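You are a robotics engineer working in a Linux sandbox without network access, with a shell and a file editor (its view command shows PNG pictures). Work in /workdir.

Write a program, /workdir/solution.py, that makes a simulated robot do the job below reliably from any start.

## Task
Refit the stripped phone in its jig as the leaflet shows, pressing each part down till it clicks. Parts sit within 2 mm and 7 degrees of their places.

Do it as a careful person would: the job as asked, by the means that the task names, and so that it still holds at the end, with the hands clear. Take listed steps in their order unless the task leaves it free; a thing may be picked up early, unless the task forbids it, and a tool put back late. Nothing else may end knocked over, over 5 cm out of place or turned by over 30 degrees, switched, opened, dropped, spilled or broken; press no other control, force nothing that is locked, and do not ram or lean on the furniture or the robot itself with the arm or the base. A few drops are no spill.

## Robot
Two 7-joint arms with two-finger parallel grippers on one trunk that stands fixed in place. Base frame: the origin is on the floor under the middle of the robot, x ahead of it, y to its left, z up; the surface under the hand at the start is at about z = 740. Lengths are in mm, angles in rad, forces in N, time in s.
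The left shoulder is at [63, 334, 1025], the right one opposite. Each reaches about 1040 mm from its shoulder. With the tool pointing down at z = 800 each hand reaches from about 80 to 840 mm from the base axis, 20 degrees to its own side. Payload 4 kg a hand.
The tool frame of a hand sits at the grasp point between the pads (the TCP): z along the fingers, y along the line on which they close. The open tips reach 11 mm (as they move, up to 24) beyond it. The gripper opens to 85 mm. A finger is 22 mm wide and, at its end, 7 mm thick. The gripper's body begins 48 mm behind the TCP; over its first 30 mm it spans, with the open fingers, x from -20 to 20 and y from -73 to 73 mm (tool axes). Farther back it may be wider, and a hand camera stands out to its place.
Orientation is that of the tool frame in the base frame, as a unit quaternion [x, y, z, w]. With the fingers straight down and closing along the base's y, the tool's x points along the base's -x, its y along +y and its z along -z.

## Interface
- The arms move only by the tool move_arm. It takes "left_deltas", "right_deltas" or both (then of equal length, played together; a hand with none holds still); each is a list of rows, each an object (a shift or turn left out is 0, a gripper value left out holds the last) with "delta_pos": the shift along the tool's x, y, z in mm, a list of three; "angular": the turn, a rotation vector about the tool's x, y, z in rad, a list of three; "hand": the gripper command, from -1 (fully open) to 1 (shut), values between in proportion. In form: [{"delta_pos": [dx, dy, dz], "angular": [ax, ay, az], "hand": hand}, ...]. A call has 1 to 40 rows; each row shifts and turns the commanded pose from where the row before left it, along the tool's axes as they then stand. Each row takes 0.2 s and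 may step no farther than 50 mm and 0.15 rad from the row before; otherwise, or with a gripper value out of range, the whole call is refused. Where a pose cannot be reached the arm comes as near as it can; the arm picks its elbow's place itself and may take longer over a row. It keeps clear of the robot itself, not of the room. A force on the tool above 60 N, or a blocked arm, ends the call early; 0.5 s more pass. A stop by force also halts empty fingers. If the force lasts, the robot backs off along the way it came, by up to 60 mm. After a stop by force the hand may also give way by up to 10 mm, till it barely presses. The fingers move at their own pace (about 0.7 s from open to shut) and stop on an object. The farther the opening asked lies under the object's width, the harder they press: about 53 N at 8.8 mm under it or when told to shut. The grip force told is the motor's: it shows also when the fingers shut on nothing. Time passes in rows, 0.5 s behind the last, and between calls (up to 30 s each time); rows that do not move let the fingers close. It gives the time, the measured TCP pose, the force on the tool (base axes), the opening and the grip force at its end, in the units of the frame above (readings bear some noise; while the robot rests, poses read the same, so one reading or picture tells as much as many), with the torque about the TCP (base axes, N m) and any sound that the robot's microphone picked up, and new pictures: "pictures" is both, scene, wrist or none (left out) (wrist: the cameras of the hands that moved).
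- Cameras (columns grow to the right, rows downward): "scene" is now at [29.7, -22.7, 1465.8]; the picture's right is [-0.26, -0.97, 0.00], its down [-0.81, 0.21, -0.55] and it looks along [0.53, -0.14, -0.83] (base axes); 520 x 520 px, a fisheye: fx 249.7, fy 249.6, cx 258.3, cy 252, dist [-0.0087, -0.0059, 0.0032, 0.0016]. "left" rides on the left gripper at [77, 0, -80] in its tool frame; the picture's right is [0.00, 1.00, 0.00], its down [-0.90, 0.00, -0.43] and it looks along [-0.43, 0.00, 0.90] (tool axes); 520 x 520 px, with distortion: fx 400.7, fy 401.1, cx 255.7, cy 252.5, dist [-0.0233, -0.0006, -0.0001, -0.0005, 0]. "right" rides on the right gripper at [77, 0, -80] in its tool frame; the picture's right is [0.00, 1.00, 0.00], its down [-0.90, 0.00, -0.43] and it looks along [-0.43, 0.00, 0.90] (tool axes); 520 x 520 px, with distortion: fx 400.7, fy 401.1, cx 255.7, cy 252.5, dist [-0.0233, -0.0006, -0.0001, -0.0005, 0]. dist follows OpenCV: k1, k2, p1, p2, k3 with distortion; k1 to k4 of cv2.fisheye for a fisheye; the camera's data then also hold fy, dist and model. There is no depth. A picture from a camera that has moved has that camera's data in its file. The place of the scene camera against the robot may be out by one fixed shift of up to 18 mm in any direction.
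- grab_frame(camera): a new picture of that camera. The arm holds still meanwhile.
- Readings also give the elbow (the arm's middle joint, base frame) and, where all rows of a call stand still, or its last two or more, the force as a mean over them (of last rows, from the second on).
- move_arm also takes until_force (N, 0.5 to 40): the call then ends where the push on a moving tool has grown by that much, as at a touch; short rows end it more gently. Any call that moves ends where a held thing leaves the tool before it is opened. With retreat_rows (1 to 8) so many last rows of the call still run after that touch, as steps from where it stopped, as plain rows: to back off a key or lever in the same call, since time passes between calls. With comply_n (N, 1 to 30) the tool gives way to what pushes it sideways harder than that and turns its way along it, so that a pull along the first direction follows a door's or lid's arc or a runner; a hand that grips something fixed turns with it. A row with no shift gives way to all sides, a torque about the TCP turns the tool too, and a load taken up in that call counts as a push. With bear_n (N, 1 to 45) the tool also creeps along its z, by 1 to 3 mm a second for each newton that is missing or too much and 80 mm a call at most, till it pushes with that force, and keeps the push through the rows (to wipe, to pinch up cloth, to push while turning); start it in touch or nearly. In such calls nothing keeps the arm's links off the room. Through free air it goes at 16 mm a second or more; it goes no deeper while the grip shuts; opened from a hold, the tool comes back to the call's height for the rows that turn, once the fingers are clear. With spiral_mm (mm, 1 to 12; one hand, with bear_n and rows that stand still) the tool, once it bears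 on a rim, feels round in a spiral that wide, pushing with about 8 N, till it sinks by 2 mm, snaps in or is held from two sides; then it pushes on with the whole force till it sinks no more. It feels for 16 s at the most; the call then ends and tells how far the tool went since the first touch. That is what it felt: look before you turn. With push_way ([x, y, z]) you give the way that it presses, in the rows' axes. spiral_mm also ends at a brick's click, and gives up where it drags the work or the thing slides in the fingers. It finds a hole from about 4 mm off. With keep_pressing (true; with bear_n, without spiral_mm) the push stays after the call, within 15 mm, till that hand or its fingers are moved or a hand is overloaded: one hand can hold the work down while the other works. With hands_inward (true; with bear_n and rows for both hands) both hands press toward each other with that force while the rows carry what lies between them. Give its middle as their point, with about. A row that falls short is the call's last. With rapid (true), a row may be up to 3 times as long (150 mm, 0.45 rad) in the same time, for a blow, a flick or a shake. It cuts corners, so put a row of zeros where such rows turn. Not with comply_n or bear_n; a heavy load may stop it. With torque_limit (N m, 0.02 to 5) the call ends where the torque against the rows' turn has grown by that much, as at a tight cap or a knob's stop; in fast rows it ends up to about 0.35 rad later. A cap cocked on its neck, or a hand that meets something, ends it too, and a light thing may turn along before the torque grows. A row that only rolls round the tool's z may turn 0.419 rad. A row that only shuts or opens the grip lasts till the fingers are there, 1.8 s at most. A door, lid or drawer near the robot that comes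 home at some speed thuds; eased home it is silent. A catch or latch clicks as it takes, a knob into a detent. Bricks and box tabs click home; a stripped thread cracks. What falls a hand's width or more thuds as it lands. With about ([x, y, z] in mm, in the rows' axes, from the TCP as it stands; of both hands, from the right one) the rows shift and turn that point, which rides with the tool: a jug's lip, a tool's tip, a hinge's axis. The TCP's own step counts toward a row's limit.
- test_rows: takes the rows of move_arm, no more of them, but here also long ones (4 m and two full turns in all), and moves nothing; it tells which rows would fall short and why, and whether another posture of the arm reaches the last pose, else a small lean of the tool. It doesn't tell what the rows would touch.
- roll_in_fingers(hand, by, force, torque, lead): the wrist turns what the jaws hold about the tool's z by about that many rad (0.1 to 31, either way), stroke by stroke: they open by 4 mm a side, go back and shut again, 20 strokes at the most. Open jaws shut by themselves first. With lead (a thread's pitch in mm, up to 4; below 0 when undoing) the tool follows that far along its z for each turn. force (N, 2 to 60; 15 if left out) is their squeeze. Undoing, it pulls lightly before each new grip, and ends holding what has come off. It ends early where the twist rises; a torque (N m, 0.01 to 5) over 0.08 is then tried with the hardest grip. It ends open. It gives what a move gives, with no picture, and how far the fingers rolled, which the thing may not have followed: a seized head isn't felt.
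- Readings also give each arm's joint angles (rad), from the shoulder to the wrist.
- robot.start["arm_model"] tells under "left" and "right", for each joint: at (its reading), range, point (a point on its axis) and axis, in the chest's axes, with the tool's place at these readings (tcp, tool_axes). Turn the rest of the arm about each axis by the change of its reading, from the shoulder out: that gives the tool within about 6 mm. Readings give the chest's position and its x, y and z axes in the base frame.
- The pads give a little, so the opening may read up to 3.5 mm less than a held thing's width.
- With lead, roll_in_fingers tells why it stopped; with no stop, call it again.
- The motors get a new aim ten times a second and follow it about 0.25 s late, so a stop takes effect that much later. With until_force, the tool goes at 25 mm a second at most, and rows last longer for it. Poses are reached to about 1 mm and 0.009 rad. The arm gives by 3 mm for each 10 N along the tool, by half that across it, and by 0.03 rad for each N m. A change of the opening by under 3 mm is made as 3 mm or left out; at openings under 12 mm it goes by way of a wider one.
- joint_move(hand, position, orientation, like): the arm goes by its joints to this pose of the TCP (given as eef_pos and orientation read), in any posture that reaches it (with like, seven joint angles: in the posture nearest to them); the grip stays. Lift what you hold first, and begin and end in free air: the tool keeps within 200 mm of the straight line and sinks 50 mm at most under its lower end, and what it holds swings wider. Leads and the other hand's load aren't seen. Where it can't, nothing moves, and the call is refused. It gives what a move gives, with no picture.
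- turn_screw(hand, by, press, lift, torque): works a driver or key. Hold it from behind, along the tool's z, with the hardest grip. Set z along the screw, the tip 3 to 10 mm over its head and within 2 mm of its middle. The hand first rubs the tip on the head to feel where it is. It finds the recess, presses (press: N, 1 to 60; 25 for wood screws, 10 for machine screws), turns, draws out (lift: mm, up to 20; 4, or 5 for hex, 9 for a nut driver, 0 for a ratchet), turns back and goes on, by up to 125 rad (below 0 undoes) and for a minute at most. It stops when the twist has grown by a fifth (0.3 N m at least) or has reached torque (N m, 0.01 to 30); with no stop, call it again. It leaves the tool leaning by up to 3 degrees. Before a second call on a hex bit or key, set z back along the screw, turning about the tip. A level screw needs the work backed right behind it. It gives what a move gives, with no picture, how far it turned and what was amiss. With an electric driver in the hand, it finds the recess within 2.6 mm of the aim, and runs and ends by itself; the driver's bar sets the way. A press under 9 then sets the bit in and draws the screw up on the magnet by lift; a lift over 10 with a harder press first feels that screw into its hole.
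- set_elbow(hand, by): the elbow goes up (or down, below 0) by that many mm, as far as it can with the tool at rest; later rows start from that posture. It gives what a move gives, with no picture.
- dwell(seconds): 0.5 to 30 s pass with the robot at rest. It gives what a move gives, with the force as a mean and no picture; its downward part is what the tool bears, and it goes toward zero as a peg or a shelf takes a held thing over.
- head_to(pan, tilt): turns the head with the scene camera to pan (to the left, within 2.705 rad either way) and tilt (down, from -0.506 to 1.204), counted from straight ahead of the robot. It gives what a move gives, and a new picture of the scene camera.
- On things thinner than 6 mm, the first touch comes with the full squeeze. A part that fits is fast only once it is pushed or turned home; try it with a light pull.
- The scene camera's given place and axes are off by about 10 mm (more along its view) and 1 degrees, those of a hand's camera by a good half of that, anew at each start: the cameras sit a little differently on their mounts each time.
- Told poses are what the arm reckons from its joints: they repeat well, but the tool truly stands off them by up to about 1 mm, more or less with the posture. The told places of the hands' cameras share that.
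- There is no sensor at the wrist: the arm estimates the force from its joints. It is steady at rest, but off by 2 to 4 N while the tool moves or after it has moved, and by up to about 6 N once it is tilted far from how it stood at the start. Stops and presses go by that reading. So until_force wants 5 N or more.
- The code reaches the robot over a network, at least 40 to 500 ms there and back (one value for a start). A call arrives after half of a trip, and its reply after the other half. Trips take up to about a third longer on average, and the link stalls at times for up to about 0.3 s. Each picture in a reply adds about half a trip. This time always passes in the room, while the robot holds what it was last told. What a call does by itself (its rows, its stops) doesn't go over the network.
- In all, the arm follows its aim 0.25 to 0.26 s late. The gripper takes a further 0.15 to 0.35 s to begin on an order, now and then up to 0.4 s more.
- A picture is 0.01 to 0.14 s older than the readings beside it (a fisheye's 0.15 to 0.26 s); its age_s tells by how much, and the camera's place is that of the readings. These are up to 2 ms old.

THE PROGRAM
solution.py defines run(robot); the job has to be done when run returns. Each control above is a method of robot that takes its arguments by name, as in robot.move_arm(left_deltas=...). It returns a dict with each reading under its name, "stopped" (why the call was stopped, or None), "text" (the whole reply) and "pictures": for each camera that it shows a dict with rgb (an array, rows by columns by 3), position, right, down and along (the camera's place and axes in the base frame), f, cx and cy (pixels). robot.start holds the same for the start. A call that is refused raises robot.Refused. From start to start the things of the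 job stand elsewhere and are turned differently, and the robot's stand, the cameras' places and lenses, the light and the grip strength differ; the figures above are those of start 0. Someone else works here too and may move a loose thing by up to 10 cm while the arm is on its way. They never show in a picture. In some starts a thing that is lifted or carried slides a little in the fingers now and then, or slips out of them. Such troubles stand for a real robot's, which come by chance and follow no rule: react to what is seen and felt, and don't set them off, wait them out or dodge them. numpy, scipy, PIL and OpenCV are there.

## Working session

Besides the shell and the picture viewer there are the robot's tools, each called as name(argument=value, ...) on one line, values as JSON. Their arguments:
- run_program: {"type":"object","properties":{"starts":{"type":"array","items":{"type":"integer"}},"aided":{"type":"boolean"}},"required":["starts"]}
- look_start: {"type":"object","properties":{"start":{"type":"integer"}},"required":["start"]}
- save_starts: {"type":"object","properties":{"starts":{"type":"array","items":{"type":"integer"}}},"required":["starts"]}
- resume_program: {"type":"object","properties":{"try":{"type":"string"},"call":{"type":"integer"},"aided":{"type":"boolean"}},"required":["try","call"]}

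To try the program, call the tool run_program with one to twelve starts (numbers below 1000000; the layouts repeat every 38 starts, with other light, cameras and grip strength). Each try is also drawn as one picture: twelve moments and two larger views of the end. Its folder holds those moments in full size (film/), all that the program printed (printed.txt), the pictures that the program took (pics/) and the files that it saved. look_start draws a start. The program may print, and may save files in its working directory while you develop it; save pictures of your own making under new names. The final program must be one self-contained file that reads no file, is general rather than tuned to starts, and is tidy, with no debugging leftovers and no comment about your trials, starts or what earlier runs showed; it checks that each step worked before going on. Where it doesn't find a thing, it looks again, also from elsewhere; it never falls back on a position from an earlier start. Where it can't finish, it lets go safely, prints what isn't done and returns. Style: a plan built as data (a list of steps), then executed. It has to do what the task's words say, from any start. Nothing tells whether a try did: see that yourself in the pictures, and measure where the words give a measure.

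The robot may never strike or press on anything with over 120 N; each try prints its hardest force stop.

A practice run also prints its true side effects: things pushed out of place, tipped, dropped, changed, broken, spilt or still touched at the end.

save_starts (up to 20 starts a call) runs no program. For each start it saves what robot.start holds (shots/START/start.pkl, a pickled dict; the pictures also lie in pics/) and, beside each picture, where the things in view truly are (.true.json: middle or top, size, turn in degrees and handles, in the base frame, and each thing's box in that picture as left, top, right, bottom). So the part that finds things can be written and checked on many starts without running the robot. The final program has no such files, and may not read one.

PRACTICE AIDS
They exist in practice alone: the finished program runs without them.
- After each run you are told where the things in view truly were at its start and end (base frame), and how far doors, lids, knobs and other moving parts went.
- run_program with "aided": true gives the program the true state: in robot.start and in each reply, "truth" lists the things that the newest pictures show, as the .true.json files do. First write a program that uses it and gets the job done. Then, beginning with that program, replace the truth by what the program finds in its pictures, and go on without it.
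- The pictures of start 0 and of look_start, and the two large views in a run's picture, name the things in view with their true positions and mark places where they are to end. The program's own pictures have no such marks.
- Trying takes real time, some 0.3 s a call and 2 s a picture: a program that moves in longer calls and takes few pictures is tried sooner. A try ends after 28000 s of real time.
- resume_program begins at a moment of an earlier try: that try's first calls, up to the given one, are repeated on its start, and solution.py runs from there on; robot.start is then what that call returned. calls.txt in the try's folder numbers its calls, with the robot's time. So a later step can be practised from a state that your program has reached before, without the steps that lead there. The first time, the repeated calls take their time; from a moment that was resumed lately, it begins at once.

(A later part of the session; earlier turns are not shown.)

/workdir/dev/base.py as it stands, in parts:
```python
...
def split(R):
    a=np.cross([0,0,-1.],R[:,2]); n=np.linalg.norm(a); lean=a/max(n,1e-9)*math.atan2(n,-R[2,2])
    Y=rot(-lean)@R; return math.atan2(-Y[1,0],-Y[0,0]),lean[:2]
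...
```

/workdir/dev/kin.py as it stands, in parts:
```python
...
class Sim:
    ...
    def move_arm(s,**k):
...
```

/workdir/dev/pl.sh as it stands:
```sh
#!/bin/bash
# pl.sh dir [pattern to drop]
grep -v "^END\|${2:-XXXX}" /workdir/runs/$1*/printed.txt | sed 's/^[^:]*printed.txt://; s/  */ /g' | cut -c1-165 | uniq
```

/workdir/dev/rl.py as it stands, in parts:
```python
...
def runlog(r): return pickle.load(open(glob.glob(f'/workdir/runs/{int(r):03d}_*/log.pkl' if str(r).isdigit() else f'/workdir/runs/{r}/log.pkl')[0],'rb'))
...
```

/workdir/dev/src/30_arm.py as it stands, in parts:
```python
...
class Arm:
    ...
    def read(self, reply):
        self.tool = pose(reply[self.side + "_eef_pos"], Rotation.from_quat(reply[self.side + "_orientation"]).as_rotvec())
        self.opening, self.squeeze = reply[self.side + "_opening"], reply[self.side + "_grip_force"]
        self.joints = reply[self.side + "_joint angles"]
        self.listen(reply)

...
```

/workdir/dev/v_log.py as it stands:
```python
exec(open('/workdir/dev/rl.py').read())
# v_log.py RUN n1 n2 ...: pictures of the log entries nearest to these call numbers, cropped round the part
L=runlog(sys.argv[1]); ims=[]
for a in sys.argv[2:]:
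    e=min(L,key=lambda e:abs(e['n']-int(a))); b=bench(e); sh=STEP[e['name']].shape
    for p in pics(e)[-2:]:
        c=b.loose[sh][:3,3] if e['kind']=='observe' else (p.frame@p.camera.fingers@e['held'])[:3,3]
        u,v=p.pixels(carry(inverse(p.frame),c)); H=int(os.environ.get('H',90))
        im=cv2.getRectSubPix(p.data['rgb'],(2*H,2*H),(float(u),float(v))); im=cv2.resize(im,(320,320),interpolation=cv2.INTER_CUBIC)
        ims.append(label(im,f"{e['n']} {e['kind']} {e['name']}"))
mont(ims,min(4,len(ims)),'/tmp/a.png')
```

```bash
cd /workdir; dev/pl.sh 029_start127 "bear F20\|bear F32" | sed -n '/small camera: clicked/,/no way to take/p' | grep -v "choose.*press" | cut -c1-135 | head -120
```

```text
small camera: clicked home
[97] choose large camera seat left cost 1.80 open 24 w 14.5 put 0 lean 0.00 at [748. 135.7 777.6] yaw -1.79
[106] measure large camera 0.71 (747.8,136.9,752.1 y78.1 t0) true(748,136,752 y-102 t0) 
[106] choose large camera seat left cost 1.55 open 24 w 14.5 put 0 lean 0.00 at [747.8 136.9 777.5] yaw -1.78
[106] MAKE large camera seat
[111] grip 10.5 -> 14.8 16.7N z 777.5
[114] held 0.59 shift [ 0.6 0.03 -0. ] turn [ 0. -0.4 -1. ] phone (675.4,-3.5,759.7 y-90.1 t0) true(698,55,773 y-90 t1)
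[122] lower F8 True miss [ 0.19 -0.11 18.35] z 794.4 F [0.7, -0.6, 0.6]
[125] after true(698,56,763 y-90 t25) (697.7,56.3,761.7 y-90.0 t0)
[131] measure large camera 0.76 (696.6,55.5,767.6 y89.8 t31) true(698,56,763 y-90 t25) rel(2.30,0.05,7.75 y-1.1 t31.2)
[131] choose large camera aside left cost 6.89 open 24 w 14.5 put 0.5 lean 0.00 at [697.2 56.9 789.7] yaw -1.68
[131] MAKE large camera aside
[137] grip 10.5 -> 14.8 17.8N z 790.0
[141] lower F6 True miss [-0.16 -0.36 4.41] z 766.4 F [0.0, -0.4, 1.7]
[144] after true(510,0,740 y-133 t0) (509.8,-0.3,742.3 y44.9 t1)
[144] choose large camera seat left cost 1.49 open 24 w 14.5 put 0 lean 0.00 at [509.9 -0.3 767.6] yaw 2.36
[150] measure large camera 0.87 (509.9,-0.3,739.3 y46.9 t0) true(510,0,740 y-133 t0) 
[150] choose large camera seat left cost 0.98 open 24 w 14.5 put 0 lean 0.00 at [510.1 -0.4 765.3] yaw 2.39
[150] MAKE large camera seat
[155] lower F6 True miss [0.42 0.43 8.28] z 763.6 F [-1.9, -0.4, 1.5]
[159] grip 10.5 -> 14.8 17.2N z 764.1
[162] held 0.83 shift [-0.57 -0.03 -0. ] turn [-0. -0.1 0.1] phone (675.5,-1.6,760.3 y-89.1 t0) true(697,58,774 y-179 t0)
[166] lower F8 True miss [ 0.66 -0.75 12.59] z 788.6 F [0.3, 0.6, 1.3]
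[174] lower F8 True miss [ 0.76 -0.15 12.79] z 788.8 F [-0.9, 0.1, 0.7]
[177] after true(697,58,765 y-180 t1) (697.2,58.5,762.3 y-89.2 t0)
[185] measure large camera 0.73 (697.2,57.2,764.6 y1.1 t0) true(697,58,765 y-180 t1) rel(2.15,-0.47,3.96 y0.8 t0.0)
[185] choose large camera seat left cost 0.93 open 24 w 14.5 put 0 lean 0.00 at [697.2 57.2 790.5] yaw 1.59
[185] MAKE large camera seat
[191] grip 10.5 -> 14.8 17.4N z 790.6
[194] held 0.85 shift [-0.57 -0.02 -0. ] turn [ 0. -0.4 -0.6] phone (676.2,-1.1,760.9 y-89.7 t0) true(698,60,775 y-180 t1)
[196] lower F8 True miss [ 0.6 -0.22 12.73] z 790.7 F [-0.4, 0.0, 1.4]
[199] after true(698,59,765 y180 t1) (698.5,58.7,762.9 y-89.7 t0)
[205] measure large camera 0.70 (697.8,58.2,764.8 y0.3 t0) true(698,59,765 y180 t1) rel(1.34,-0.24,3.65 y0.3 t0.0)
[205] choose large camera seat left cost 2.92 open 24 w 14.5 put 0 lean 0.00 at [697.8 61.2 790.1] yaw 1.58
[205] MAKE large camera seat
[211] lower F6 True miss [ 0.52 -0.2 9.3 ] z 789.4 F [-1.5, 1.1, 0.7]
large camera: something is in the way of the fingers
[212] after true(698,59,765 y180 t1) (697.8,58.2,764.8 y0.3 t0)
[212] choose large camera seat left cost 3.12 open 24 w 14.5 put -0.35 lean 0.35 at [697.8 60. 792.4] yaw -1.56
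[216] measure large camera 0.64 (697.8,59.2,764.4 y0.2 t0) true(698,59,765 y180 t1) rel(1.25,-0.07,2.96 y0.2 t0.0)
[222] measure large camera 0.61 (698.4,59.1,764.3 y0.3 t0) true(698,59,765 y180 t1) rel(1.90,0.66,2.86 y0.2 t0.0)
[222] choose large camera seat left cost 2.84 open 24 w 14.5 put -0.1 lean 0.10 at [698.4 58.1 790.6] yaw -1.57
[222] MAKE large camera seat
[226] lower F6 True miss [ 0.46 -0.45 8.68] z 789.3 F [-1.5, 1.4, 1.8]
[230] grip 10.5 -> 15.1 17.8N z 791.4
[233] held 0.57 shift [ 2.85 0.01 -0.29] turn [-0. -0.4 0. ] phone (675.5,1.6,761.5 y-89.6 t0) true(697,62,775 y179 t1)
[235] lower F8 True miss [ 1.2 -0.32 12.41] z 791.3 F [-0.3, -1.6, 2.0]
[239] lower F8 True miss [ 0.6 -0.52 12.41] z 791.3 F [-0.5, 0.6, 1.7]
[242] after true(697,61,765 y-180 t1) (697.8,61.3,763.6 y-89.4 t0)
[250] measure large camera 0.59 (696.5,59.7,762.6 y0.1 t0) true(697,61,765 y-180 t1) rel(2.89,-0.01,0.85 y-0.7 t0.0)
[250] choose large camera seat left cost 3.88 open 24 w 14.5 put 0 lean 0.00 at [696.5 59.7 789. ] yaw -1.57
[250] MAKE large camera seat
[256] lower F6 True miss [ 0.78 -1.2 9.9 ] z 788.9 F [-0.9, -0.3, 4.2]
[260] grip 10.5 -> 14.8 17.6N z 790.3
[263] held 0.63 shift [ 1.73 -0. 0. ] turn [ 0. -0.5 -0.5] phone (675.1,3.0,761.8 y-89.1 t0) true(696,64,776 y-179 t1)
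[265] lower F8 True miss [ 0.15 0.19 10.68] z 790.2 F [-1.3, 0.9, 1.1]
[268] after true(696,63,765 y-180 t2) (696.3,63.6,763.6 y-89.1 t0)
[276] measure large camera 0.68 (696.0,63.4,764.4 y0.8 t0) true(696,63,765 y-180 t2) rel(-0.32,-0.42,2.37 y0.1 t0.0)
[276] MAKE large camera press
[284] lower F8 True miss [-0.13 -0.24 10.97] z 794.6 F [-1.9, 0.3, 1.7]
[285] move_arm ['heard: snap'] None
[286] after true(699,60,763 y176 t1) 
large camera: clicked home
[286] choose buzzer seat right cost 2.89 open 18 w 8.8 put 0 lean 0.00 at [ 652.5 -280.6 770.6] yaw 2.70
[295] measure buzzer 0.70 (660.8,-284.7,743.6 y154.6 t0) true(661,-284,745 y-25 t0) 
[295] choose buzzer seat right cost 2.31 open 18 w 8.8 put 0 lean 0.00 at [ 652.1 -280.6 770.3] yaw 2.70
[295] MAKE buzzer seat
[298] lower F6 True miss [ 0.56 -0.2 8.56] z 768.9 F [-2.4, 2.3, 0.6]
[302] grip 4.8 -> 8.8 31.4N z 770.1
[305] held 0.68 shift [-0.42 0.14 0. ] turn [-0. 0.1 0.7] phone (675.4,4.2,762.0 y-89.6 t0) true(678,-56,776 y-89 t0)
[307] lower F8 True miss [0.52 0.19 8.27] z 787.2 F [-1.0, 2.7, 1.2]
[310] after true(680,-55,761 y-88 t4) (679.5,-55.6,761.4 y-89.4 t0)
[316] measure buzzer 0.62 (679.3,-56.7,761.5 y91.6 t0) true(680,-55,761 y-88 t4) rel(2.48,0.41,-0.47 y1.2 t0.0)
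[316] choose buzzer seat right cost 0.57 open 18 w 8.8 put 0 lean 0.00 at [679.3 -56.7 787.1] yaw 1.60
[316] MAKE buzzer seat
[319] lower F6 True miss [0.16 0.39 8.74] z 785.8 F [-2.2, 1.2, 1.7]
[323] grip 4.8 -> 9.2 17.7N z 787.2
[326] held 0.69 shift [-1.84 0.22 -0. ] turn [ 0. 0.2 -0.4] phone (675.3,5.6,761.9 y-89.5 t0) true(679,-54,776 y-90 t6)
[328] lower F8 True miss [0.57 0.15 7.63] z 786.6 F [-1.9, 1.9, 2.5]
[331] after true(680,-55,762 y-90 t1) (679.4,-54.3,760.6 y-89.4 t0)
[337] measure buzzer 0.66 (679.3,-57.0,762.9 y88.5 t0) true(680,-55,762 y-90 t1) rel(2.83,0.37,1.07 y-2.0 t0.0)
[337] choose buzzer seat right cost 0.94 open 18 w 8.8 put 0 lean 0.00 at [679.3 -57. 788.2] yaw -1.60
[341] measure buzzer 0.71 (679.4,-54.7,762.8 y89.7 t0) true(680,-55,762 y-90 t1) rel(0.04,0.14,1.34 y-1.2 t0.0)
[341] MAKE buzzer press
[347] lower F8 True miss [0.75 0.66 8.92] z 790.6 F [0.2, 1.8, 0.8]
[350] bear F45 z 790.1 F [-19.2, -5.6, 44.7]
buzzer: it does not click
[354] after true(680,-52,760 y-87 t8) (679.4,-54.7,762.8 y89.7 t0)
[354] choose buzzer seat right cost 0.58 open 18 w 8.8 put 0 lean 0.00 at [679.4 -54.7 788.1] yaw -1.58
[363] measure buzzer 0.69 (678.6,-64.2,762.7 y92.5 t0) true(679,-65,761 y-88 t0) rel(8.28,-0.09,2.51 y2.6 t0.0)
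[363] choose buzzer seat right cost 0.55 open 18 w 8.8 put 0 lean 0.00 at [678.6 -64.2 788. ] yaw -1.53
[363] MAKE buzzer seat
[367] lower F6 True miss [ 0.56 -0.42 6.15] z 784.2 F [-2.0, 1.9, 0.0]
[371] grip 4.8 -> 8.8 17.9N z 787.2
[374] held 0.64 shift [-1.03 0.08 -0. ] turn [-0. -0.1 -2.2] phone (675.9,4.0,760.1 y-90.1 t0) true(679,-57,774 y-90 t0)
[376] lower F8 True miss [ 0.8 0.33 10.28] z 787.4 F [0.2, 1.5, 1.8]
[379] after true(679,-56,761 y-92 t3) (679.7,-55.5,761.4 y-90.3 t0)
[385] measure buzzer 0.65 (678.8,-56.2,761.5 y87.2 t0) true(679,-56,761 y-92 t3) rel(-0.22,-0.27,1.41 y-2.7 t0.0)
[385] MAKE buzzer press
[391] lower F8 True miss [ 0.98 0.11 10.2 ] z 790.5 F [-3.0, 2.3, -0.8]
[394] bear F45 z 789.7 F [-19.5, -5.6, 44.5]
buzzer: it does not click
[398] after true(683,-54,762 y-89 t0) (678.8,-56.2,761.5 y87.2 t0)
[398] choose buzzer seat right cost 1.54 open 27 w 17.8 put 0 lean 0.00 at [678.8 -56.2 787.3] yaw 3.09
[407] measure buzzer 0.57 (671.2,-51.2,759.5 y32.2 t0) true(672,-52,762 y-152 t0) rel(-6.42,-8.01,-0.68 y-57.7 t0.0)
[407] choose buzzer seat right cost 1.15 open 18 w 8.8 put 0 lean 0.00 at [671.2 -51.2 785.3] yaw -2.58
[415] measure buzzer 0.59 (672.6,-52.9,760.3 y28.0 t0) true(672,-52,762 y-152 t0) rel(-4.95,-6.62,0.17 y-61.9 t0.0)
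[415] choose buzzer seat right cost 0.87 open 18 w 8.8 put 0 lean 0.00 at [672.6 -52.9 785.6] yaw -2.65
[415] MAKE buzzer seat
[418] lower F6 True miss [ 0.07 0.19 10.07] z 785.7 F [-2.2, 0.1, 2.3]
[422] grip 4.8 -> 8.8 18.6N z 787.1
[425] held 0.53 shift [ 1.08 -0.03 0. ] turn [-0. 0. 0.2] phone (676.4,1.9,760.0 y-90.1 t0) true(679,-56,774 y-90 t0)
[427] lower F8 True miss [ 0.35 0.14 10.56] z 787.0 F [0.2, 1.1, 0.1]
[430] after true(679,-58,760 y-90 t7) (679.6,-57.8,761.7 y-89.9 t0)
[436] measure buzzer 0.59 (679.2,-57.5,762.0 y-89.5 t0) true(679,-58,760 y-90 t7) rel(-0.69,0.07,1.96 y0.6 t0.0)
[436] MAKE buzzer press
[442] lower F8 True miss [ 0.39 -0.1 10.39] z 790.7 F [-0.5, 2.2, 0.2]
[445] bear F45 z 789.6 F [-19.1, -8.1, 44.9]
buzzer: it does not click
[449] after true(679,-62,761 y-92 t2) (679.2,-57.5,762.0 y-89.5 t0)
```

```bash
cd /workdir; dev/pl.sh 029_start127 | sed -n '13,/small camera: clicked/p' | cut -c1-135; H=130 python3 dev/v_log.py 029_start127 88 114 131 185 276; python3 - <<'E'
exec(open('/workdir/dev/rl.py').read())
L=runlog('029_start127')
for e in L[:22:2]:
    t=e['truth']; print(e['n'],[(np.round(t[k]['centre'],1).tolist(),t[k]['yaw'],t[k]['tilt']) for k in ('stripped phone','small camera') if k in t])
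E
```

```text
[58] choose small camera seat left cost 1.81 open 21 w 11.8 put 0 lean 0.00 at [594.3 424.9 765.6] yaw -2.06
[66] measure small camera 0.78 (594.1,425.6,740.2 y62.9 t0) true(594,425,740 y-27 t0) 
[66] choose small camera seat left cost 1.03 open 21 w 11.8 put 0 lean 0.00 at [594.1 425.6 765.5] yaw -2.04
[66] MAKE small camera seat
[69] lower F6 True miss [-0.58 -0.11 8.26] z 763.8 F [-1.3, -0.6, 1.8]
[73] grip 7.8 -> 12.0 18.9N z 765.6
[76] held 0.38 shift [-0.51 -0.06 -0. ] turn [ 0. 0.1 -0.3] phone (675.8,-4.1,759.8 y-90.1 t0) true(699,37,775 y0 t1)
[80] lower F8 True miss [ 0.8 -0.39 10.3 ] z 787.0 F [-2.3, 0.6, 2.1]
[83] after true(699,38,761 y0 t0) (698.7,38.6,761.2 y-90.1 t0)
[83] choose small camera press left cost 0.56 open 21 lean 0.00 at [698. 41.8 790.4] yaw -1.57
[89] measure small camera 0.63 (698.5,38.7,761.5 y-90.1 t0) true(699,38,761 y0 t0) rel(-0.02,0.36,1.77 y0.1 t0.0)
[89] choose small camera press left cost 0.56 open 21 lean 0.00 at [698.1 41.7 790.4] yaw -1.57
[89] MAKE small camera press
[95] lower F8 True miss [ 1. -0.41 10.34] z 790.7 F [-0.7, 0.0, 2.4]
[96] move_arm ['heard: snap'] None
[96] bear F20 z 789.2 F [-5.4, 2.0, 20.2]
[97] after true(698,38,760 y0 t0) 
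small camera: clicked home
58 [([676.0, -5.0, 762.0], -90.0, 0), ([594.0, 425.0, 743.0], -27.0, 0)]
76 [([676.0, -5.0, 762.0], -90.0, 0), ([699.0, 37.0, 778.0], 0.0, 1)]
106 [([675.0, 1.0, 764.0], -89.0, 1), ([697.0, 44.0, 766.0], 0.0, 1)]
131 [([676.0, 1.0, 764.0], -90.0, 1), ([698.0, 44.0, 766.0], 0.0, 1)]
162 [([676.0, 1.0, 764.0], -90.0, 1), ([697.0, 44.0, 766.0], 0.0, 1)]
194 [([676.0, 1.0, 764.0], -90.0, 1), ([698.0, 44.0, 766.0], -1.0, 1)]
216 [([676.0, -1.0, 764.0], -90.0, 1), ([698.0, 42.0, 766.0], -1.0, 1)]
233 [([676.0, 0.0, 764.0], -90.0, 1), ([698.0, 43.0, 766.0], 0.0, 1)]
263 [([675.0, 1.0, 764.0], -89.0, 1), ([697.0, 44.0, 766.0], 0.0, 1)]
295 [([675.0, 7.0, 764.0], -89.0, 1), ([697.0, 51.0, 766.0], 0.0, 1)]
316 [([675.0, 7.0, 764.0], -89.0, 1), ([697.0, 51.0, 766.0], 0.0, 1)]
```

View /tmp/a.png

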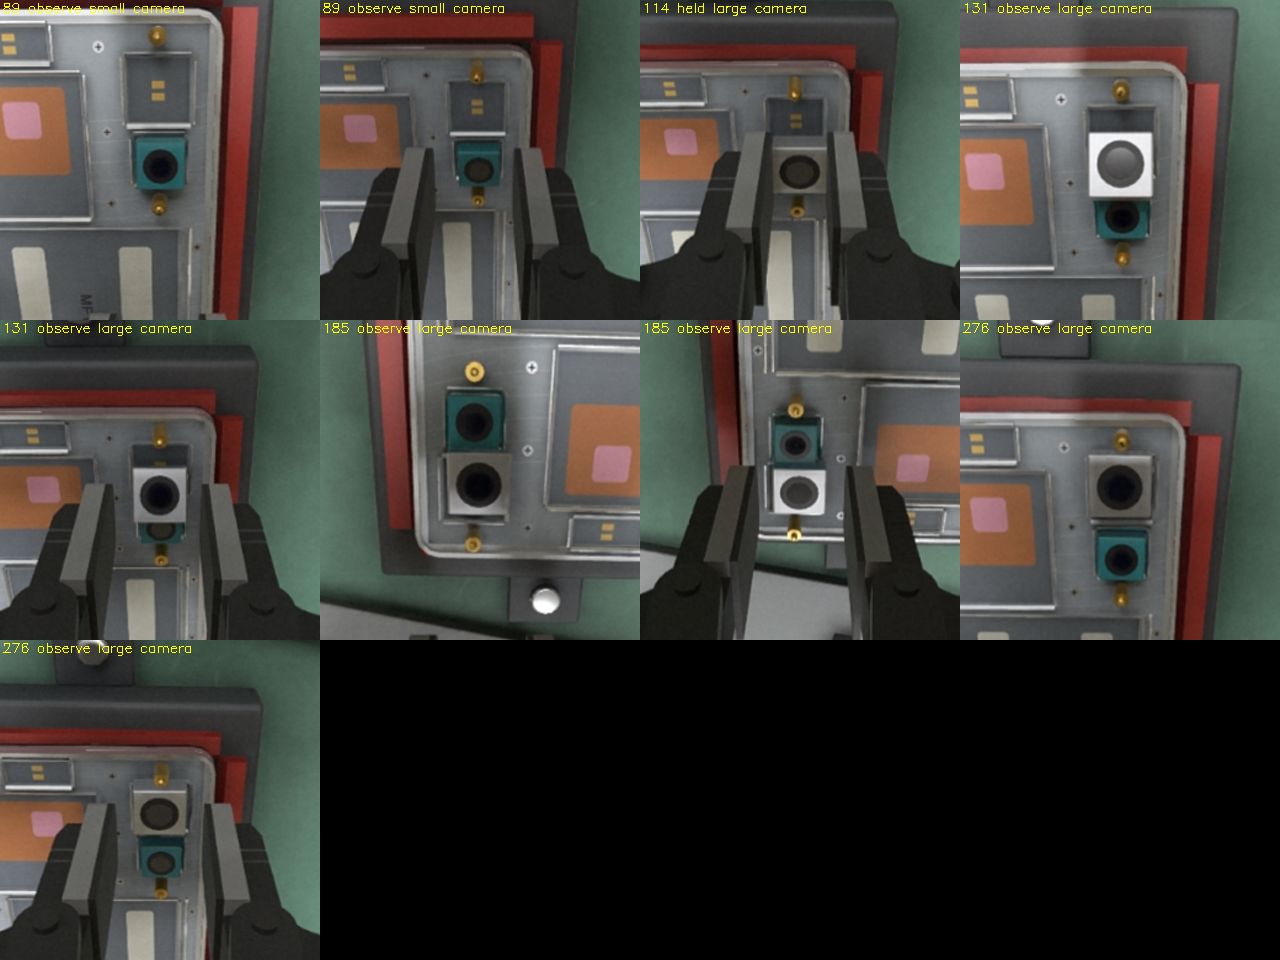

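```bash
cd /workdir; cat > solution.py <<'E'
import numpy as np
def run(robot):
    def show(t,r): print(t, r['left_eef_pos'], r['left_contact_force'], r['left_moment'], r.get('stopped'), [l for l in r['text'].split('\n') if not l.startswith(('left_','right_','chest','head ','time'))])
    def mv(t,rows,**k):
        r=robot.move_arm(left_deltas=rows,**k); show(t,r); return r
    show('start',robot.start)
    mv('bear20',[{}]*8,bear_n=20)
    mv('still',[{}]*3)
    mv('still',[{}]*3)
    mv('up5',[{'delta_pos':[0,0,-5]},{},{}])
    mv('up5',[{'delta_pos':[0,0,-5]},{},{}])
    mv('up5',[{'delta_pos':[0,0,-5]},{},{}])
    mv('touch',[{'delta_pos':[0,0,3]}]*10,until_force=8)
    mv('bear45',[{}]*8,bear_n=45)
    mv('up5',[{'delta_pos':[0,0,-5]},{},{}])
    mv('up5',[{'delta_pos':[0,0,-5]},{},{}])
    mv('up5',[{'delta_pos':[0,0,-5]},{},{}])
    mv('up15',[{'delta_pos':[0,0,-15]},{},{}])
    mv('touch',[{'delta_pos':[0,0,3]}]*10,until_force=8)
    try:
        mv('bear45 comply',[{}]*8,bear_n=45,comply_n=3)
        mv('bear45 comply',[{}]*8,bear_n=45,comply_n=3)
        mv('up30',[{'delta_pos':[0,0,-30]},{},{}])
        mv('touch',[{'delta_pos':[0,0,3]}]*14,until_force=8)
    except robot.Refused as e: print(e)
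    for i in range(5): r=mv('down4',[{'delta_pos':[0,0,4]},{},{}])
    for i in range(3): r=mv('side1',[{'delta_pos':[0,1,0]},{},{}])
    for i in range(2): r=mv('x1',[{'delta_pos':[1,0,0]},{},{}])
    mv('up30',[{'delta_pos':[0,0,-30]},{},{}])
E
```

```text
(no output)
```

resume_program(try="029_start127", call=95, aided=true)

```text
start 127: the program ran to its end; ended at 270 s after 28 calls; force stops 0; side effects: none; picture: runs/030_start127/film.png
truly, at the start (base frame, mm): large camera middle [748.0, 136.0, 755.0], turned -102.0 degrees; small camera middle [594.0, 425.0, 743.0], turned -27.0 degrees; earpiece middle [898.0, 316.0, 742.0], turned -51.0 degrees; camera clamp middle [710.0, 251.0, 755.0], turned -102.0 degrees; main board middle [553.0, 112.0, 742.0], turned 126.0 degrees; buzzer motor middle [661.0, -284.0, 747.0], turned -25.0 degrees; charging board middle [667.0, -236.0, 747.0], turned 136.0 degrees; speaker box middle [543.0, -331.0, 755.0], turned -83.0 degrees; flat battery pack middle [604.0, -229.0, 754.0], turned -83.0 degrees; ribbon link middle [674.0, -251.0, 754.0], turned -83.0 degrees; beige module board middle [590.0, -260.0, 746.0], turned -83.0 degrees; grey module board middle [706.0, 206.0, 746.0], turned -102.0 degrees; stripped phone middle [676.0, -5.0, 762.0], turned -90.0 degrees
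truly, at the end (base frame, mm): large camera middle [748.0, 136.0, 755.0], turned -102.0 degrees; small camera middle [698.0, 38.0, 763.0], turned 0.0 degrees; earpiece middle [898.0, 316.0, 742.0], turned -51.0 degrees; camera clamp middle [710.0, 251.0, 755.0], turned -102.0 degrees; main board middle [553.0, 112.0, 742.0], turned 126.0 degrees; speaker box middle [543.0, -331.0, 755.0], turned -83.0 degrees; flat battery pack middle [604.0, -229.0, 754.0], turned -83.0 degrees; ribbon link middle [674.0, -251.0, 754.0], turned -83.0 degrees; stripped phone middle [676.0, -5.0, 762.0], turned -90.0 degrees; grey module board middle [706.0, 206.0, 746.0], turned -102.0 degrees; refit leaflet middle [939.0, -131.0, 873.0], turned -85.0 degrees; beige module board middle [590.0, -260.0, 746.0], turned -83.0 degrees
5.236, -1.396]", 'stops so far: 1', 'stopped in row 8 (left hand): the arm was blocked; the commanded pose is now the measured one']
up30 [697.1, 42.9, 818.2] [-0.4, 0.7, 0.7] [-0.23, -0.19, 0.02] None ["left joints allow a turn about the tool's z of: [5.236, -1.396]", 'stops so far: 1']
touch [698.1, 41.9, 789.6] [-0.6, 1.3, 2.8] [-0.16, -0.05, -0.12] stopped in row 13 (left hand): the force on the tool changed by as much as was asked; the commanded pose now lies on the row's line, as far along as the tool got ["left joints allow a turn about the tool's z of: [5.236, -1.396]", 'stops so far: 1', "stopped in row 13 (left hand): the force on the tool changed by as much as was asked; the commanded pose now lies on the row's line, as far along as the tool got"]
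down4 [698.2, 42.0, 789.4] [-2.3, 2.0, 6.6] [-0.16, 0.0, -0.13] None ["left joints allow a turn about the tool's z of: [5.236, -1.396]", 'stops so far: 1']
down4 [698.2, 42.0, 789.3] [-4.7, 3.1, 12.1] [-0.13, 0.05, -0.12] None ["left joints allow a turn about the tool's z of: [5.236, -1.396]", 'stops so far: 1']
down4 [698.2, 42.0, 789.2] [-6.8, 4.3, 17.2] [-0.13, 0.12, -0.14] None ["left joints allow a turn about the tool's z of: [5.236, -1.396]", 'stops so far: 1']
down4 [698.2, 42.0, 789.1] [-9.2, 5.3, 22.4] [-0.1, 0.16, -0.15] None ["left joints allow a turn about the tool's z of: [5.236, -1.396]", 'stops so far: 1']
down4 [698.4, 42.2, 789.1] [-13.5, 6.8, 28.2] [-0.08, 0.28, -0.16] None ["left joints allow a turn about the tool's z of: [5.236, -1.396]", 'stops so far: 1']
side1 [698.4, 42.2, 789.1] [-14.4, 7.9, 28.9] [-0.07, 0.3, -0.17] None ["left joints allow a turn about the tool's z of: [5.236, -1.396]", 'stops so far: 1']
side1 [698.6, 42.1, 789.1] [-15.5, 7.9, 29.3] [-0.06, 0.32, -0.17] None ["left joints allow a turn about the tool's z of: [5.236, -1.396]", 'stops so far: 1']
side1 [699.3, 41.7, 789.0] [-15.8, 7.3, 29.0] [-0.03, 0.26, -0.11] None ["left joints allow a turn about the tool's z of: [5.236, -1.396]", 'stops so far: 1']
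x1 [699.5, 41.6, 789.0] [-16.1, 6.6, 29.0] [-0.03, 0.25, -0.12] None ["left joints allow a turn about the tool's z of: [5.236, -1.396]", 'stops so far: 1']
x1 [699.5, 41.7, 789.0] [-15.7, 5.7, 28.7] [-0.07, 0.24, -0.1] None ["left joints allow a turn about the tool's z of: [5.236, -1.396]", 'stops so far: 1']
up30 [701.1, 44.8, 799.0] [0.5, -0.6, -0.5] [0.04, 0.04, -0.04] None ["left joints allow a turn about the tool's z of: [5.236, -1.396]", 'stops so far: 1']
```

```bash
cd /workdir; sed "s/\"left joints allow[^\"]*\", //; s/'stops so far: [0-9]*'//" runs/030_start127/printed.txt | head -18 | cut -c1-330
```

```text
start [699.0, 41.4, 790.7] [-0.7, 0.0, 2.4] [-0.01, 0.07, -0.08] stopped in row 7 (left hand): the force on the tool changed by as much as was asked; the commanded pose now lies on the row's line, as far along as the tool got ["stopped in row 7 (left hand): the force on the tool changed by as much as was asked; the commanded pos
bear20 [698.6, 41.4, 789.3] [-5.4, 2.0, 20.2] [0.27, 0.27, 0.03] None ['heard: snap']
still [698.6, 41.4, 789.3] [-5.4, 2.0, 20.1] [0.27, 0.26, 0.06] None ["left joints allow a turn about the tool's z of: [5.236, -1.222]"]
still [698.6, 41.3, 789.3] [-5.3, 2.1, 20.1] [0.26, 0.26, 0.05] None ["left joints allow a turn about the tool's z of: [5.236, -1.222]"]
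up5 [698.4, 41.6, 789.4] [-5.1, 1.6, 13.6] [0.12, 0.18, 0.03] None ["left joints allow a turn about the tool's z of: [5.236, -1.222]"]
up5 [698.4, 41.6, 789.5] [-1.0, 0.3, 7.0] [0.11, 0.09, 0.03] None ["left joints allow a turn about the tool's z of: [5.236, -1.222]"]
up5 [698.0, 41.9, 789.6] [-0.2, -0.7, 0.8] [-0.02, -0.02, 0.06] None ["left joints allow a turn about the tool's z of: [5.236, -1.222]"]
touch [698.0, 41.9, 789.6] [-0.2, -0.7, 0.3] [0.08, 0.01, 0.02] stopped in row 4 (left hand): the force on the tool changed by as much as was asked; the commanded pose now lies on the row's line, as far along as the tool got ["stopped in row 4 (left hand): the force on the tool changed by as much as was asked; the commanded pose
bear45 [698.1, 42.1, 788.9] [-20.7, 9.4, 45.9] [0.23, 0.38, -0.03] None ["left joints allow a turn about the tool's z of: [5.236, -1.222]"]
up5 [698.3, 42.3, 788.9] [-18.3, 8.2, 41.5] [0.23, 0.37, -0.07] None ["left joints allow a turn about the tool's z of: [5.236, -1.222]"]
up5 [698.3, 42.2, 789.0] [-15.6, 6.8, 35.3] [0.22, 0.28, -0.05] None ["left joints allow a turn about the tool's z of: [5.236, -1.222]"]
up5 [698.4, 42.2, 789.0] [-12.5, 5.4, 28.8] [0.19, 0.2, -0.04] None ["left joints allow a turn about the tool's z of: [5.236, -1.222]"]
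up15 [698.4, 42.2, 789.4] [-3.7, 1.2, 9.4] [0.14, 0.0, -0.02] None ["left joints allow a turn about the tool's z of: [5.236, -1.222]"]
touch [698.3, 41.8, 789.6] [-2.4, 0.1, 3.1] [0.16, -0.21, -0.01] stopped in row 4 (left hand): the force on the tool changed by as much as was asked; the commanded pose now lies on the row's line, as far along as the tool got ["stopped in row 4 (left hand): the force on the tool changed by as much as was asked; the commanded pos
bear45 comply [697.5, 42.2, 788.8] [-5.1, 3.1, 43.4] [-0.11, 0.08, 0.0] None ["left joints allow a turn about the tool's z of: [5.236, -1.396]"]
bear45 comply [698.3, 42.8, 789.7] [-3.6, 0.5, 4.2] [-0.11, -0.22, 0.04] stopped in row 8 (left hand): the arm was blocked; the commanded pose is now the measured one [, 'stopped in row 8 (left hand): the arm was blocked; the commanded pose is now the measured one']
up30 [697.1, 42.9, 818.2] [-0.4, 0.7, 0.7] [-0.23, -0.19, 0.02] None []
touch [698.1, 41.9, 789.6] [-0.6, 1.3, 2.8] [-0.16, -0.05, -0.12] stopped in row 13 (left hand): the force on the tool changed by as much as was asked; the commanded pose now lies on the row's line, as far along as the tool got [, "stopped in row 13 (left hand): the force on the tool changed by as much as was asked; the commande
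```

```bash
cd /workdir; cat > solution.py <<'E'
import numpy as np
from scipy.spatial.transform import Rotation as R
def run(robot):
    R0=R.from_quat(robot.start['left_orientation'])
    def show(t,r): print(t, r['time'], r['left_eef_pos'], np.degrees((R0.inv()*R.from_quat(r['left_orientation'])).as_rotvec()).round(1), r['left_contact_force'], r['left_moment'], (r.get('stopped') or '')[:50], [l for l in r['text'].split('\n') if l.startswith('heard')])
    def mv(t,rows,**k):
        r=robot.move_arm(left_deltas=rows,**k); show(t,r); return r
    show('start',robot.start)
    for c,n in ((3,8),(2,8),(5,6)):
        for F in (20,32,45,2): mv(f'bear{F} c{c}',[{}]*n,bear_n=F,comply_n=c)
        mv('up4',[{'delta_pos':[0,0,-4]},{},{}])
        mv('up6',[{'delta_pos':[0,0,-6]},{},{}])
        mv('touch',[{'delta_pos':[0,0,3]}]*14,until_force=8)
    mv(f'bear45',[{}]*8,bear_n=45,comply_n=3)
    mv(f'bear2 plain',[{}]*8,bear_n=2)
    mv('up10',[{'delta_pos':[0,0,-10]},{},{}])
    print(' '*3000)
E
```

```text
(no output)
```

resume_program(try="029_start118", call=171, aided=true)

```text
start 118: the program ran to its end; ended at 324 s after 24 calls; force stops 0; side effects: none; picture: runs/031_start118/film.png
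truly, at the start (base frame, mm): large camera middle [704.0, 279.0, 755.0], turned -84.0 degrees; small camera middle [763.0, 78.0, 743.0], turned -178.0 degrees; earpiece middle [594.0, 51.0, 742.0], turned 130.0 degrees; camera clamp middle [633.0, 377.0, 755.0], turned -84.0 degrees; main board middle [535.0, -38.0, 742.0], turned -142.0 degrees; plug guard middle [889.0, 329.0, 743.0], turned -155.0 degrees; buzzer motor middle [724.0, 188.0, 742.0], turned -56.0 degrees; charging board middle [599.0, -131.0, 747.0], turned 129.0 degrees; speaker box middle [570.0, -307.0, 755.0], turned -73.0 degrees; flat battery pack middle [613.0, -195.0, 754.0], turned -73.0 degrees; ribbon link middle [685.0, -205.0, 754.0], turned -73.0 degrees; beige module board middle [604.0, -229.0, 746.0], turned -73.0 degrees; stripped phone middle [676.0, 45.0, 762.0], turned -90.0 degrees; grey module board middle [643.0, 333.0, 746.0], turned -84.0 degrees
truly, at the end (base frame, mm): large camera middle [698.0, 106.0, 764.0], turned -90.0 degrees; small camera middle [698.0, 89.0, 763.0], turned 90.0 degrees; earpiece middle [594.0, 51.0, 742.0], turned 130.0 degrees; camera clamp middle [633.0, 377.0, 755.0], turned -84.0 degrees; main board middle [535.0, -38.0, 742.0], turned -142.0 degrees; plug guard middle [889.0, 329.0, 743.0], turned -155.0 degrees; buzzer motor middle [679.0, -14.0, 763.0], turned -90.0 degrees; charging board middle [599.0, -131.0, 747.0], turned 129.0 degrees; flat battery pack middle [613.0, -195.0, 754.0], turned -73.0 degrees; ribbon link middle [685.0, -205.0, 754.0], turned -73.0 degrees; stripped phone middle [676.0, 46.0, 762.0], turned -90.0 degrees; refit leaflet middle [905.0, -53.0, 873.0], turned -91.0 degrees; beige module board middle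 [604.0, -229.0, 746.0], turned -73.0 degrees; grey module board middle [643.0, 333.0, 746.0], turned -84.0 degrees
```

```bash
cd /workdir; cat runs/031_start118/printed.txt | cut -c1-200 | sed 's/ *$//'
```

```text
start 280.3 [680.4, -15.1, 790.4] [0. 0. 0.] [-1.1, 0.2, 0.9] [0.02, 0.07, -0.09] stopped in row 7 (left hand): the force on the too []
bear20 c3 282.4 [679.9, -15.3, 789.9] [ 0.7  0.4 -0. ] [-4.8, 1.4, 19.4] [0.19, 0.0, -0.06]  []
bear32 c3 284.6 [679.4, -15.0, 788.6] [ 1.1  0.4 -0. ] [-4.0, 1.2, 30.2] [0.2, -0.06, -0.04]  ['heard: snap']
bear45 c3 287.3 [679.6, -14.6, 789.4] [ 1.8  0.8 -0. ] [-3.1, 0.3, 3.3] [0.09, -0.14, 0.03] stopped in row 8 (left hand): the arm was blocked; []
bear2 c3 289.5 [679.6, -14.6, 789.3] [ 1.8  0.8 -0. ] [-1.4, -0.4, 2.3] [0.07, -0.21, 0.02]  []
up4 290.7 [679.5, -14.7, 792.2] [ 1.8  0.8 -0. ] [-2.1, 0.0, 0.2] [0.0, -0.36, -0.04]  []
up6 291.8 [679.3, -14.6, 798.7] [ 1.8  0.8 -0. ] [-0.5, 0.2, -1.4] [0.03, -0.18, -0.13]  []
touch 293.8 [679.7, -14.8, 789.3] [ 1.8  0.8 -0. ] [-0.9, -0.3, -0.5] [0.04, 0.01, -0.04] stopped in row 7 (left hand): the force on the too []
bear20 c2 296.0 [679.6, -14.7, 788.8] [ 2.3  0.8 -0.2] [-2.0, -0.4, 18.9] [0.15, 0.06, -0.03]  []
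bear32 c2 298.1 [679.3, -14.5, 788.6] [ 2.6  0.8 -0.2] [-4.0, 1.0, 31.6] [0.02, -0.08, -0.02]  []
bear45 c2 300.8 [679.7, -14.7, 789.4] [ 2.9  0.5 -0.2] [-2.9, -0.1, 1.6] [0.17, -0.12, -0.1] stopped in row 8 (left hand): the arm was blocked; []
bear2 c2 303.0 [679.7, -14.7, 789.3] [ 3.1  0.5 -0.2] [-1.4, -0.7, 1.0] [0.15, -0.16, -0.09]  []
up4 304.2 [679.4, -14.6, 792.2] [ 3.1  0.6 -0.2] [-1.5, -0.7, -2.1] [0.1, -0.27, -0.08]  []
up6 305.4 [679.6, -14.2, 797.8] [ 3.1  0.6 -0.2] [-1.4, -1.1, -2.1] [0.17, -0.2, 0.01]  []
touch 307.1 [679.3, -14.3, 789.4] [ 2.9  0.5 -0.2] [-2.3, -0.1, 1.0] [0.21, -0.17, -0.11] stopped in row 6 (left hand): the force on the too []
bear20 c5 308.9 [680.1, -14.5, 788.8] [ 3.3  0.7 -0.2] [-8.5, 3.6, 19.4] [0.18, 0.1, 0.03]  []
bear32 c5 310.6 [680.0, -14.4, 788.6] [ 3.8  0.9 -0.3] [-8.4, 3.0, 30.5] [0.27, 0.11, 0.0]  []
bear45 c5 312.9 [680.0, -14.2, 789.3] [ 4.2  1.  -0.4] [-4.4, 1.3, 3.1] [0.08, -0.08, -0.06] stopped in row 6 (left hand): the arm was blocked; []
bear2 c5 314.7 [679.8, -14.3, 789.5] [ 4.3  1.1 -0.4] [-2.6, 0.6, 1.4] [0.01, -0.12, -0.07]  []
up4 315.9 [679.8, -14.3, 792.1] [ 4.3  1.1 -0.4] [-2.1, 0.5, -1.3] [-0.06, -0.19, -0.09]  []
up6 317.1 [679.3, -13.9, 798.5] [ 4.3  1.1 -0.4] [-1.2, -0.1, -1.6] [-0.03, -0.15, -0.02]  []
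touch 318.9 [680.4, -13.9, 789.4] [ 4.3  1.1 -0.4] [-0.6, 0.3, 0.2] [-0.06, 0.1, -0.01] stopped in row 6 (left hand): the force on the too []
bear45 321.1 [680.5, -14.0, 788.5] [ 5.1  1.4 -0.4] [-8.1, 3.2, 40.6] [0.0, 0.18, -0.04]  []
bear2 plain 323.3 [673.5, -9.8, 788.8] [ 3.7  0.6 -0.3] [0.9, -0.5, 2.6] [-0.02, -0.2, -0.18]  []
up10 324.5 [671.6, -8.5, 795.3] [ 3.2  0.6 -0.3] [-1.3, -2.1, -1.8] [0.22, -0.04, -0.07]  []
```

```bash
cd /workdir; python3 - <<'E'
s=open('solution.py').read()
i=s.index("    for c,n in"); 
s=s[:i]+'''    for c,seq in ((3,(20,32,2)),(3,(20,32,40,2)),(3,(20,32,40,20,8,2)),(6,(20,32,40,2)),(3,(20,2))):
        for F in seq: mv(f'bear{F} c{c}',[{}]*8,bear_n=F,comply_n=c)
        mv('up4',[{'delta_pos':[0,0,-4]},{},{}])
        mv('up6',[{'delta_pos':[0,0,-6]},{},{}])
        r=mv('touch',[{'delta_pos':[0,0,3]}]*14,until_force=8)
    print(' '*3000)
'''
open('solution.py','w').write(s)
E
```

```text
(no output)
```

resume_program(try="029_start118", call=171, aided=true)

```text
start 118: the program ran to its end; ended at 343 s after 34 calls; force stops 0; side effects: rb frame is still touched; picture: runs/032_start118/film.png
truly, at the start (base frame, mm): large camera middle [704.0, 279.0, 755.0], turned -84.0 degrees; small camera middle [763.0, 78.0, 743.0], turned -178.0 degrees; earpiece middle [594.0, 51.0, 742.0], turned 130.0 degrees; camera clamp middle [633.0, 377.0, 755.0], turned -84.0 degrees; main board middle [535.0, -38.0, 742.0], turned -142.0 degrees; plug guard middle [889.0, 329.0, 743.0], turned -155.0 degrees; buzzer motor middle [724.0, 188.0, 742.0], turned -56.0 degrees; charging board middle [599.0, -131.0, 747.0], turned 129.0 degrees; speaker box middle [570.0, -307.0, 755.0], turned -73.0 degrees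; flat battery pack middle [613.0, -195.0, 754.0], turned -73.0 degrees; ribbon link middle [685.0, -205.0, 754.0], turned -73.0 degrees; beige module board middle [604.0, -229.0, 746.0], turned -73.0 degrees; stripped phone middle [676.0, 45.0, 762.0], turned -90.0 degrees; grey module board middle [643.0, 333.0, 746.0], turned -84.0 degrees
truly, at the end (base frame, mm): earpiece middle [594.0, 51.0, 742.0], turned 130.0 degrees; main board middle [535.0, -38.0, 742.0], turned -142.0 degrees; buzzer motor middle [679.0, -15.0, 763.0], turned -90.0 degrees; charging board middle [599.0, -131.0, 747.0], turned 129.0 degrees; flat battery pack middle [613.0, -195.0, 754.0], turned -73.0 degrees; ribbon link middle [685.0, -205.0, 754.0], turned -73.0 degrees; stripped phone middle [676.0, 45.0, 762.0], turned -90.0 degrees; beige module board middle [604.0, -229.0, 746.0], turned -73.0 degrees; refit leaflet middle [905.0, -53.0, 873.0], turned -91.0 degrees; grey module board middle [643.0, 333.0, 746.0], turned -84.0 degrees
```

```bash
cd /workdir; cat runs/032_start118/printed.txt | cut -c1-200 | sed 's/ *$//; s/stopped in row//; s/the force on the too//'
```

```text
start 280.3 [680.4, -15.1, 790.4] [0. 0. 0.] [-1.1, 0.2, 0.9] [0.02, 0.07, -0.09]  7 (left hand):  []
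bear20 c3 282.4 [679.9, -15.3, 789.9] [ 0.7  0.4 -0. ] [-4.8, 1.4, 19.4] [0.19, 0.0, -0.06]  []
bear32 c3 284.6 [679.4, -15.0, 788.6] [ 1.1  0.4 -0. ] [-4.0, 1.2, 30.2] [0.2, -0.06, -0.04]  ['heard: snap']
bear2 c3 286.8 [675.6, -12.7, 789.1] [-0.1 -0.1  0. ] [0.9, -2.1, 2.6] [0.22, -0.09, 0.02]  []
up4 288.0 [674.5, -11.9, 791.0] [-0.1 -0.1  0. ] [-1.6, -1.8, -1.1] [0.27, -0.16, -0.03]  []
up6 289.2 [674.4, -12.6, 797.1] [-0.1 -0.1  0. ] [-1.3, -0.3, -1.4] [0.13, -0.22, -0.02]  []
touch 291.0 [675.8, -12.4, 789.2] [ 0.2 -0.   0. ] [-2.3, -0.3, 0.2] [0.08, -0.36, -0.07]  6 (left hand):  []
bear20 c3 293.2 [675.5, -12.6, 788.8] [ 0.7 -0.1 -0.2] [-3.0, -1.1, 17.5] [0.27, -0.37, -0.04]  []
bear32 c3 295.3 [675.1, -12.5, 788.3] [ 1.5  0.2 -0.2] [-4.6, 0.1, 31.1] [0.21, -0.39, -0.03]  []
bear40 c3 298.0 [675.2, -12.1, 789.0] [1.9 0.2 0. ] [-3.1, 0.0, 2.3] [0.19, -0.09, -0.16]  8 (left hand): the arm was blocked; []
bear2 c3 300.2 [675.2, -12.1, 788.9] [ 1.9  0.2 -0.2] [-1.8, -0.6, 1.4] [0.15, -0.15, -0.17]  []
up4 301.4 [675.3, -12.2, 791.6] [ 1.9  0.2 -0.2] [-1.8, -0.6, -1.4] [0.04, -0.27, -0.11]  []
up6 302.6 [674.7, -12.9, 797.6] [ 1.9  0.2 -0.2] [-1.1, -0.3, -2.6] [-0.04, -0.19, -0.08]  []
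touch 304.4 [675.3, -12.1, 788.9] [ 1.9  0.2 -0.2] [-1.7, -0.7, -0.1] [0.11, -0.18, -0.03]  6 (left hand):  []
bear20 c3 306.5 [676.6, -13.0, 788.6] [ 2.8  0.7 -0.1] [-4.3, 0.2, 19.0] [0.2, -0.26, -0.02]  []
bear32 c3 308.7 [676.4, -12.9, 788.5] [ 3.3  1.1 -0.1] [-6.1, 0.7, 31.4] [0.24, -0.25, 0.0]  []
bear40 c3 310.9 [676.2, -12.8, 788.4] [ 4.   1.2 -0.2] [-5.2, 0.7, 38.7] [0.27, -0.25, -0.03]  []
bear20 c3 313.1 [676.3, -12.9, 788.6] [ 3.4  1.  -0.2] [0.6, -2.8, 20.6] [0.15, -0.33, -0.04]  []
bear8 c3 315.3 [675.9, -12.5, 788.9] [ 2.8  0.6 -0.2] [0.9, -2.3, 8.1] [0.18, -0.27, 0.03]  []
bear2 c3 317.4 [673.9, -11.4, 788.8] [ 2.3  0.5 -0.2] [0.1, -1.7, 1.9] [0.08, -0.29, 0.01]  []
up4 318.6 [672.6, -10.8, 789.0] [ 1.9  0.6 -0.2] [-0.1, -1.6, 0.0] [0.07, -0.18, -0.03]  []
up6 319.8 [671.6, -10.4, 793.8] [ 1.8  0.5 -0.2] [-1.6, -0.7, -2.3] [-0.06, -0.24, -0.1]  []
touch 321.5 [672.3, -10.5, 789.1] [ 1.7  0.4 -0.2] [-1.4, 0.1, 0.3] [0.02, -0.15, -0.17]  5 (left hand):  []
bear20 c6 323.7 [672.0, -10.5, 788.1] [ 2.2  0.4 -0.2] [-6.1, 3.3, 19.5] [0.08, -0.05, -0.15]  []
bear32 c6 325.8 [671.7, -10.4, 787.7] [ 3.   0.9 -0.1] [-6.3, 3.1, 31.4] [0.01, -0.06, -0.18]  []
bear40 c6 328.0 [671.6, -10.5, 787.6] [ 3.6  1.1 -0.2] [-6.5, 3.4, 38.7] [0.01, -0.09, -0.18]  []
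bear2 c6 330.2 [665.7, -7.3, 785.6] [ 1.9  0.2 -0.2] [1.5, -2.2, 2.4] [0.18, 0.08, -0.07]  []
up4 331.4 [664.6, -6.2, 786.5] [ 1.9  0.2 -0.2] [0.1, -1.7, -0.4] [0.25, 0.02, -0.08]  []
up6 332.6 [664.2, -6.1, 792.2] [ 1.9  0.2 -0.2] [-0.4, -1.2, 0.1] [0.18, -0.03, -0.1]  []
touch 334.4 [664.9, -6.1, 785.7] [ 1.9  0.2 -0.2] [0.2, -1.4, 1.1] [0.13, 0.08, -0.03]  6 (left hand):  []
bear20 c3 336.5 [664.9, -6.3, 785.4] [ 2.3 -0.2 -0.2] [-2.9, 0.9, 19.0] [0.26, 0.12, -0.01]  []
bear2 c3 338.7 [661.7, -4.6, 785.6] [ 1.8 -0.2 -0.2] [0.5, -1.9, 2.3] [0.15, -0.11, -0.06]  []
up4 339.9 [661.2, -4.2, 788.5] [ 1.6 -0.3 -0.2] [0.1, 0.3, -0.7] [-0.06, 0.04, -0.04]  []
up6 341.1 [661.4, -4.4, 794.4] [ 1.6 -0.3 -0.2] [-1.8, 0.4, -0.5] [-0.14, -0.33, -0.13]  []
touch 343.0 [661.8, -4.7, 785.4] [ 1.5 -0.2 -0.2] [-2.0, 0.2, 1.2] [-0.09, -0.12, -0.16]  7 (left hand):  []
```

```bash
cd /workdir
dev/pl.sh 029_start137 | sed -n '1,12p;/large camera: clicked/,$p' | head -32 | cut -c1-140; H=50 python3 dev/v_log.py 029_start137 160 170
```

```text
[58] survey 18 pictures
[58] lead ribbon (682.6,-269.2,752.4 y75.3 t0) true(683,-268,752 y-105 t0) 0.78
[58] lead battery (625.7,-222.9,752.4 y-105.0 t0) true(626,-222,752 y-105 t0) 0.57
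[58] lead main board (539.3,410.3,740.4 y-10.4 t0) true(539,410,740 y-10 t0) 0.75 0.36
[58] lead camera clamp (624.3,275.5,752.4 y90.8 t0) true(624,276,752 y-89 t0) 0.88
[58] lead speaker (530.7,-296.6,752.4 y75.3 t0) true(531,-296,752 y-105 t0) 0.80 0.34
[58] lead charging board (615.7,-304.4,745.4 y-132.4 t0) true(616,-304,745 y-133 t0) 0.62
[58] lead large camera (686.1,172.0,752.4 y0.6 t0) true(686,172,752 y-89 t0) 0.88 0.35
[58] lead small camera (728.0,-0.9,740.4 y16.5 t0) true(729,0,740 y-73 t0) 0.71
[58] lead earpiece (436.8,259.1,740.4 y134.0 t0) true(436,259,740 y-46 t0) 0.60
[58] lead plug guard (509.6,206.5,740.4 y65.0 t0) true(509,207,740 y-115 t0) 0.92 0.35
[58] lead buzzer (737.8,-195.0,742.4 y67.3 t180) true(738,-195,740 y-113 t180) 0.66
large camera: clicked home
[139] choose buzzer look right cost 0.96 open 45 lean 0.10 at [ 735.6 -195. 794.2] yaw -3.14
[148] measure buzzer 0.55 (737.1,-195.3,743.0 y67.5 t180) true(738,-195,740 y-113 t180) 
[148] choose buzzer look right cost 0.43 open 45 lean 0.10 at [ 734.9 -195.3 794.8] yaw -3.14
[148] MAKE buzzer look
buzzer: there is no way to take it
[148] after true(738,-195,740 y-113 t180) (737.1,-195.3,743.0 y67.5 t180)
[148] choose buzzer look right cost 0.79 open 45 lean 0.10 at [ 734.9 -195.3 824.8] yaw -3.14
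[152] measure buzzer 0.55 (737.3,-194.7,743.4 y67.5 t180) true(738,-195,740 y-113 t180) 
[152] choose buzzer look right cost 0.79 open 45 lean 0.10 at [ 735.2 -194.7 825.2] yaw -3.14
[152] MAKE buzzer look
buzzer: there is no way to take it
[152] after true(738,-195,740 y-113 t180) (737.3,-194.7,743.4 y67.5 t180)
[152] choose buzzer look right cost 0.85 open 45 lean 0.10 at [ 735.5 -195.8 795.2] yaw -2.62
[156] measure buzzer 0.57 (737.0,-195.2,742.9 y67.5 t180) true(738,-195,740 y-113 t180) 
[156] choose buzzer look right cost 0.45 open 45 lean 0.10 at [ 735.1 -196.3 794.8] yaw -2.62
[156] MAKE buzzer look
buzzer: there is no way to take it
[156] after true(738,-195,740 y-113 t180) (737.0,-195.2,742.9 y67.5 t180)
[156] choose buzzer look right cost 0.80 open 45 lean 0.10 at [ 735.1 -196.3 824.8] yaw -2.62
```

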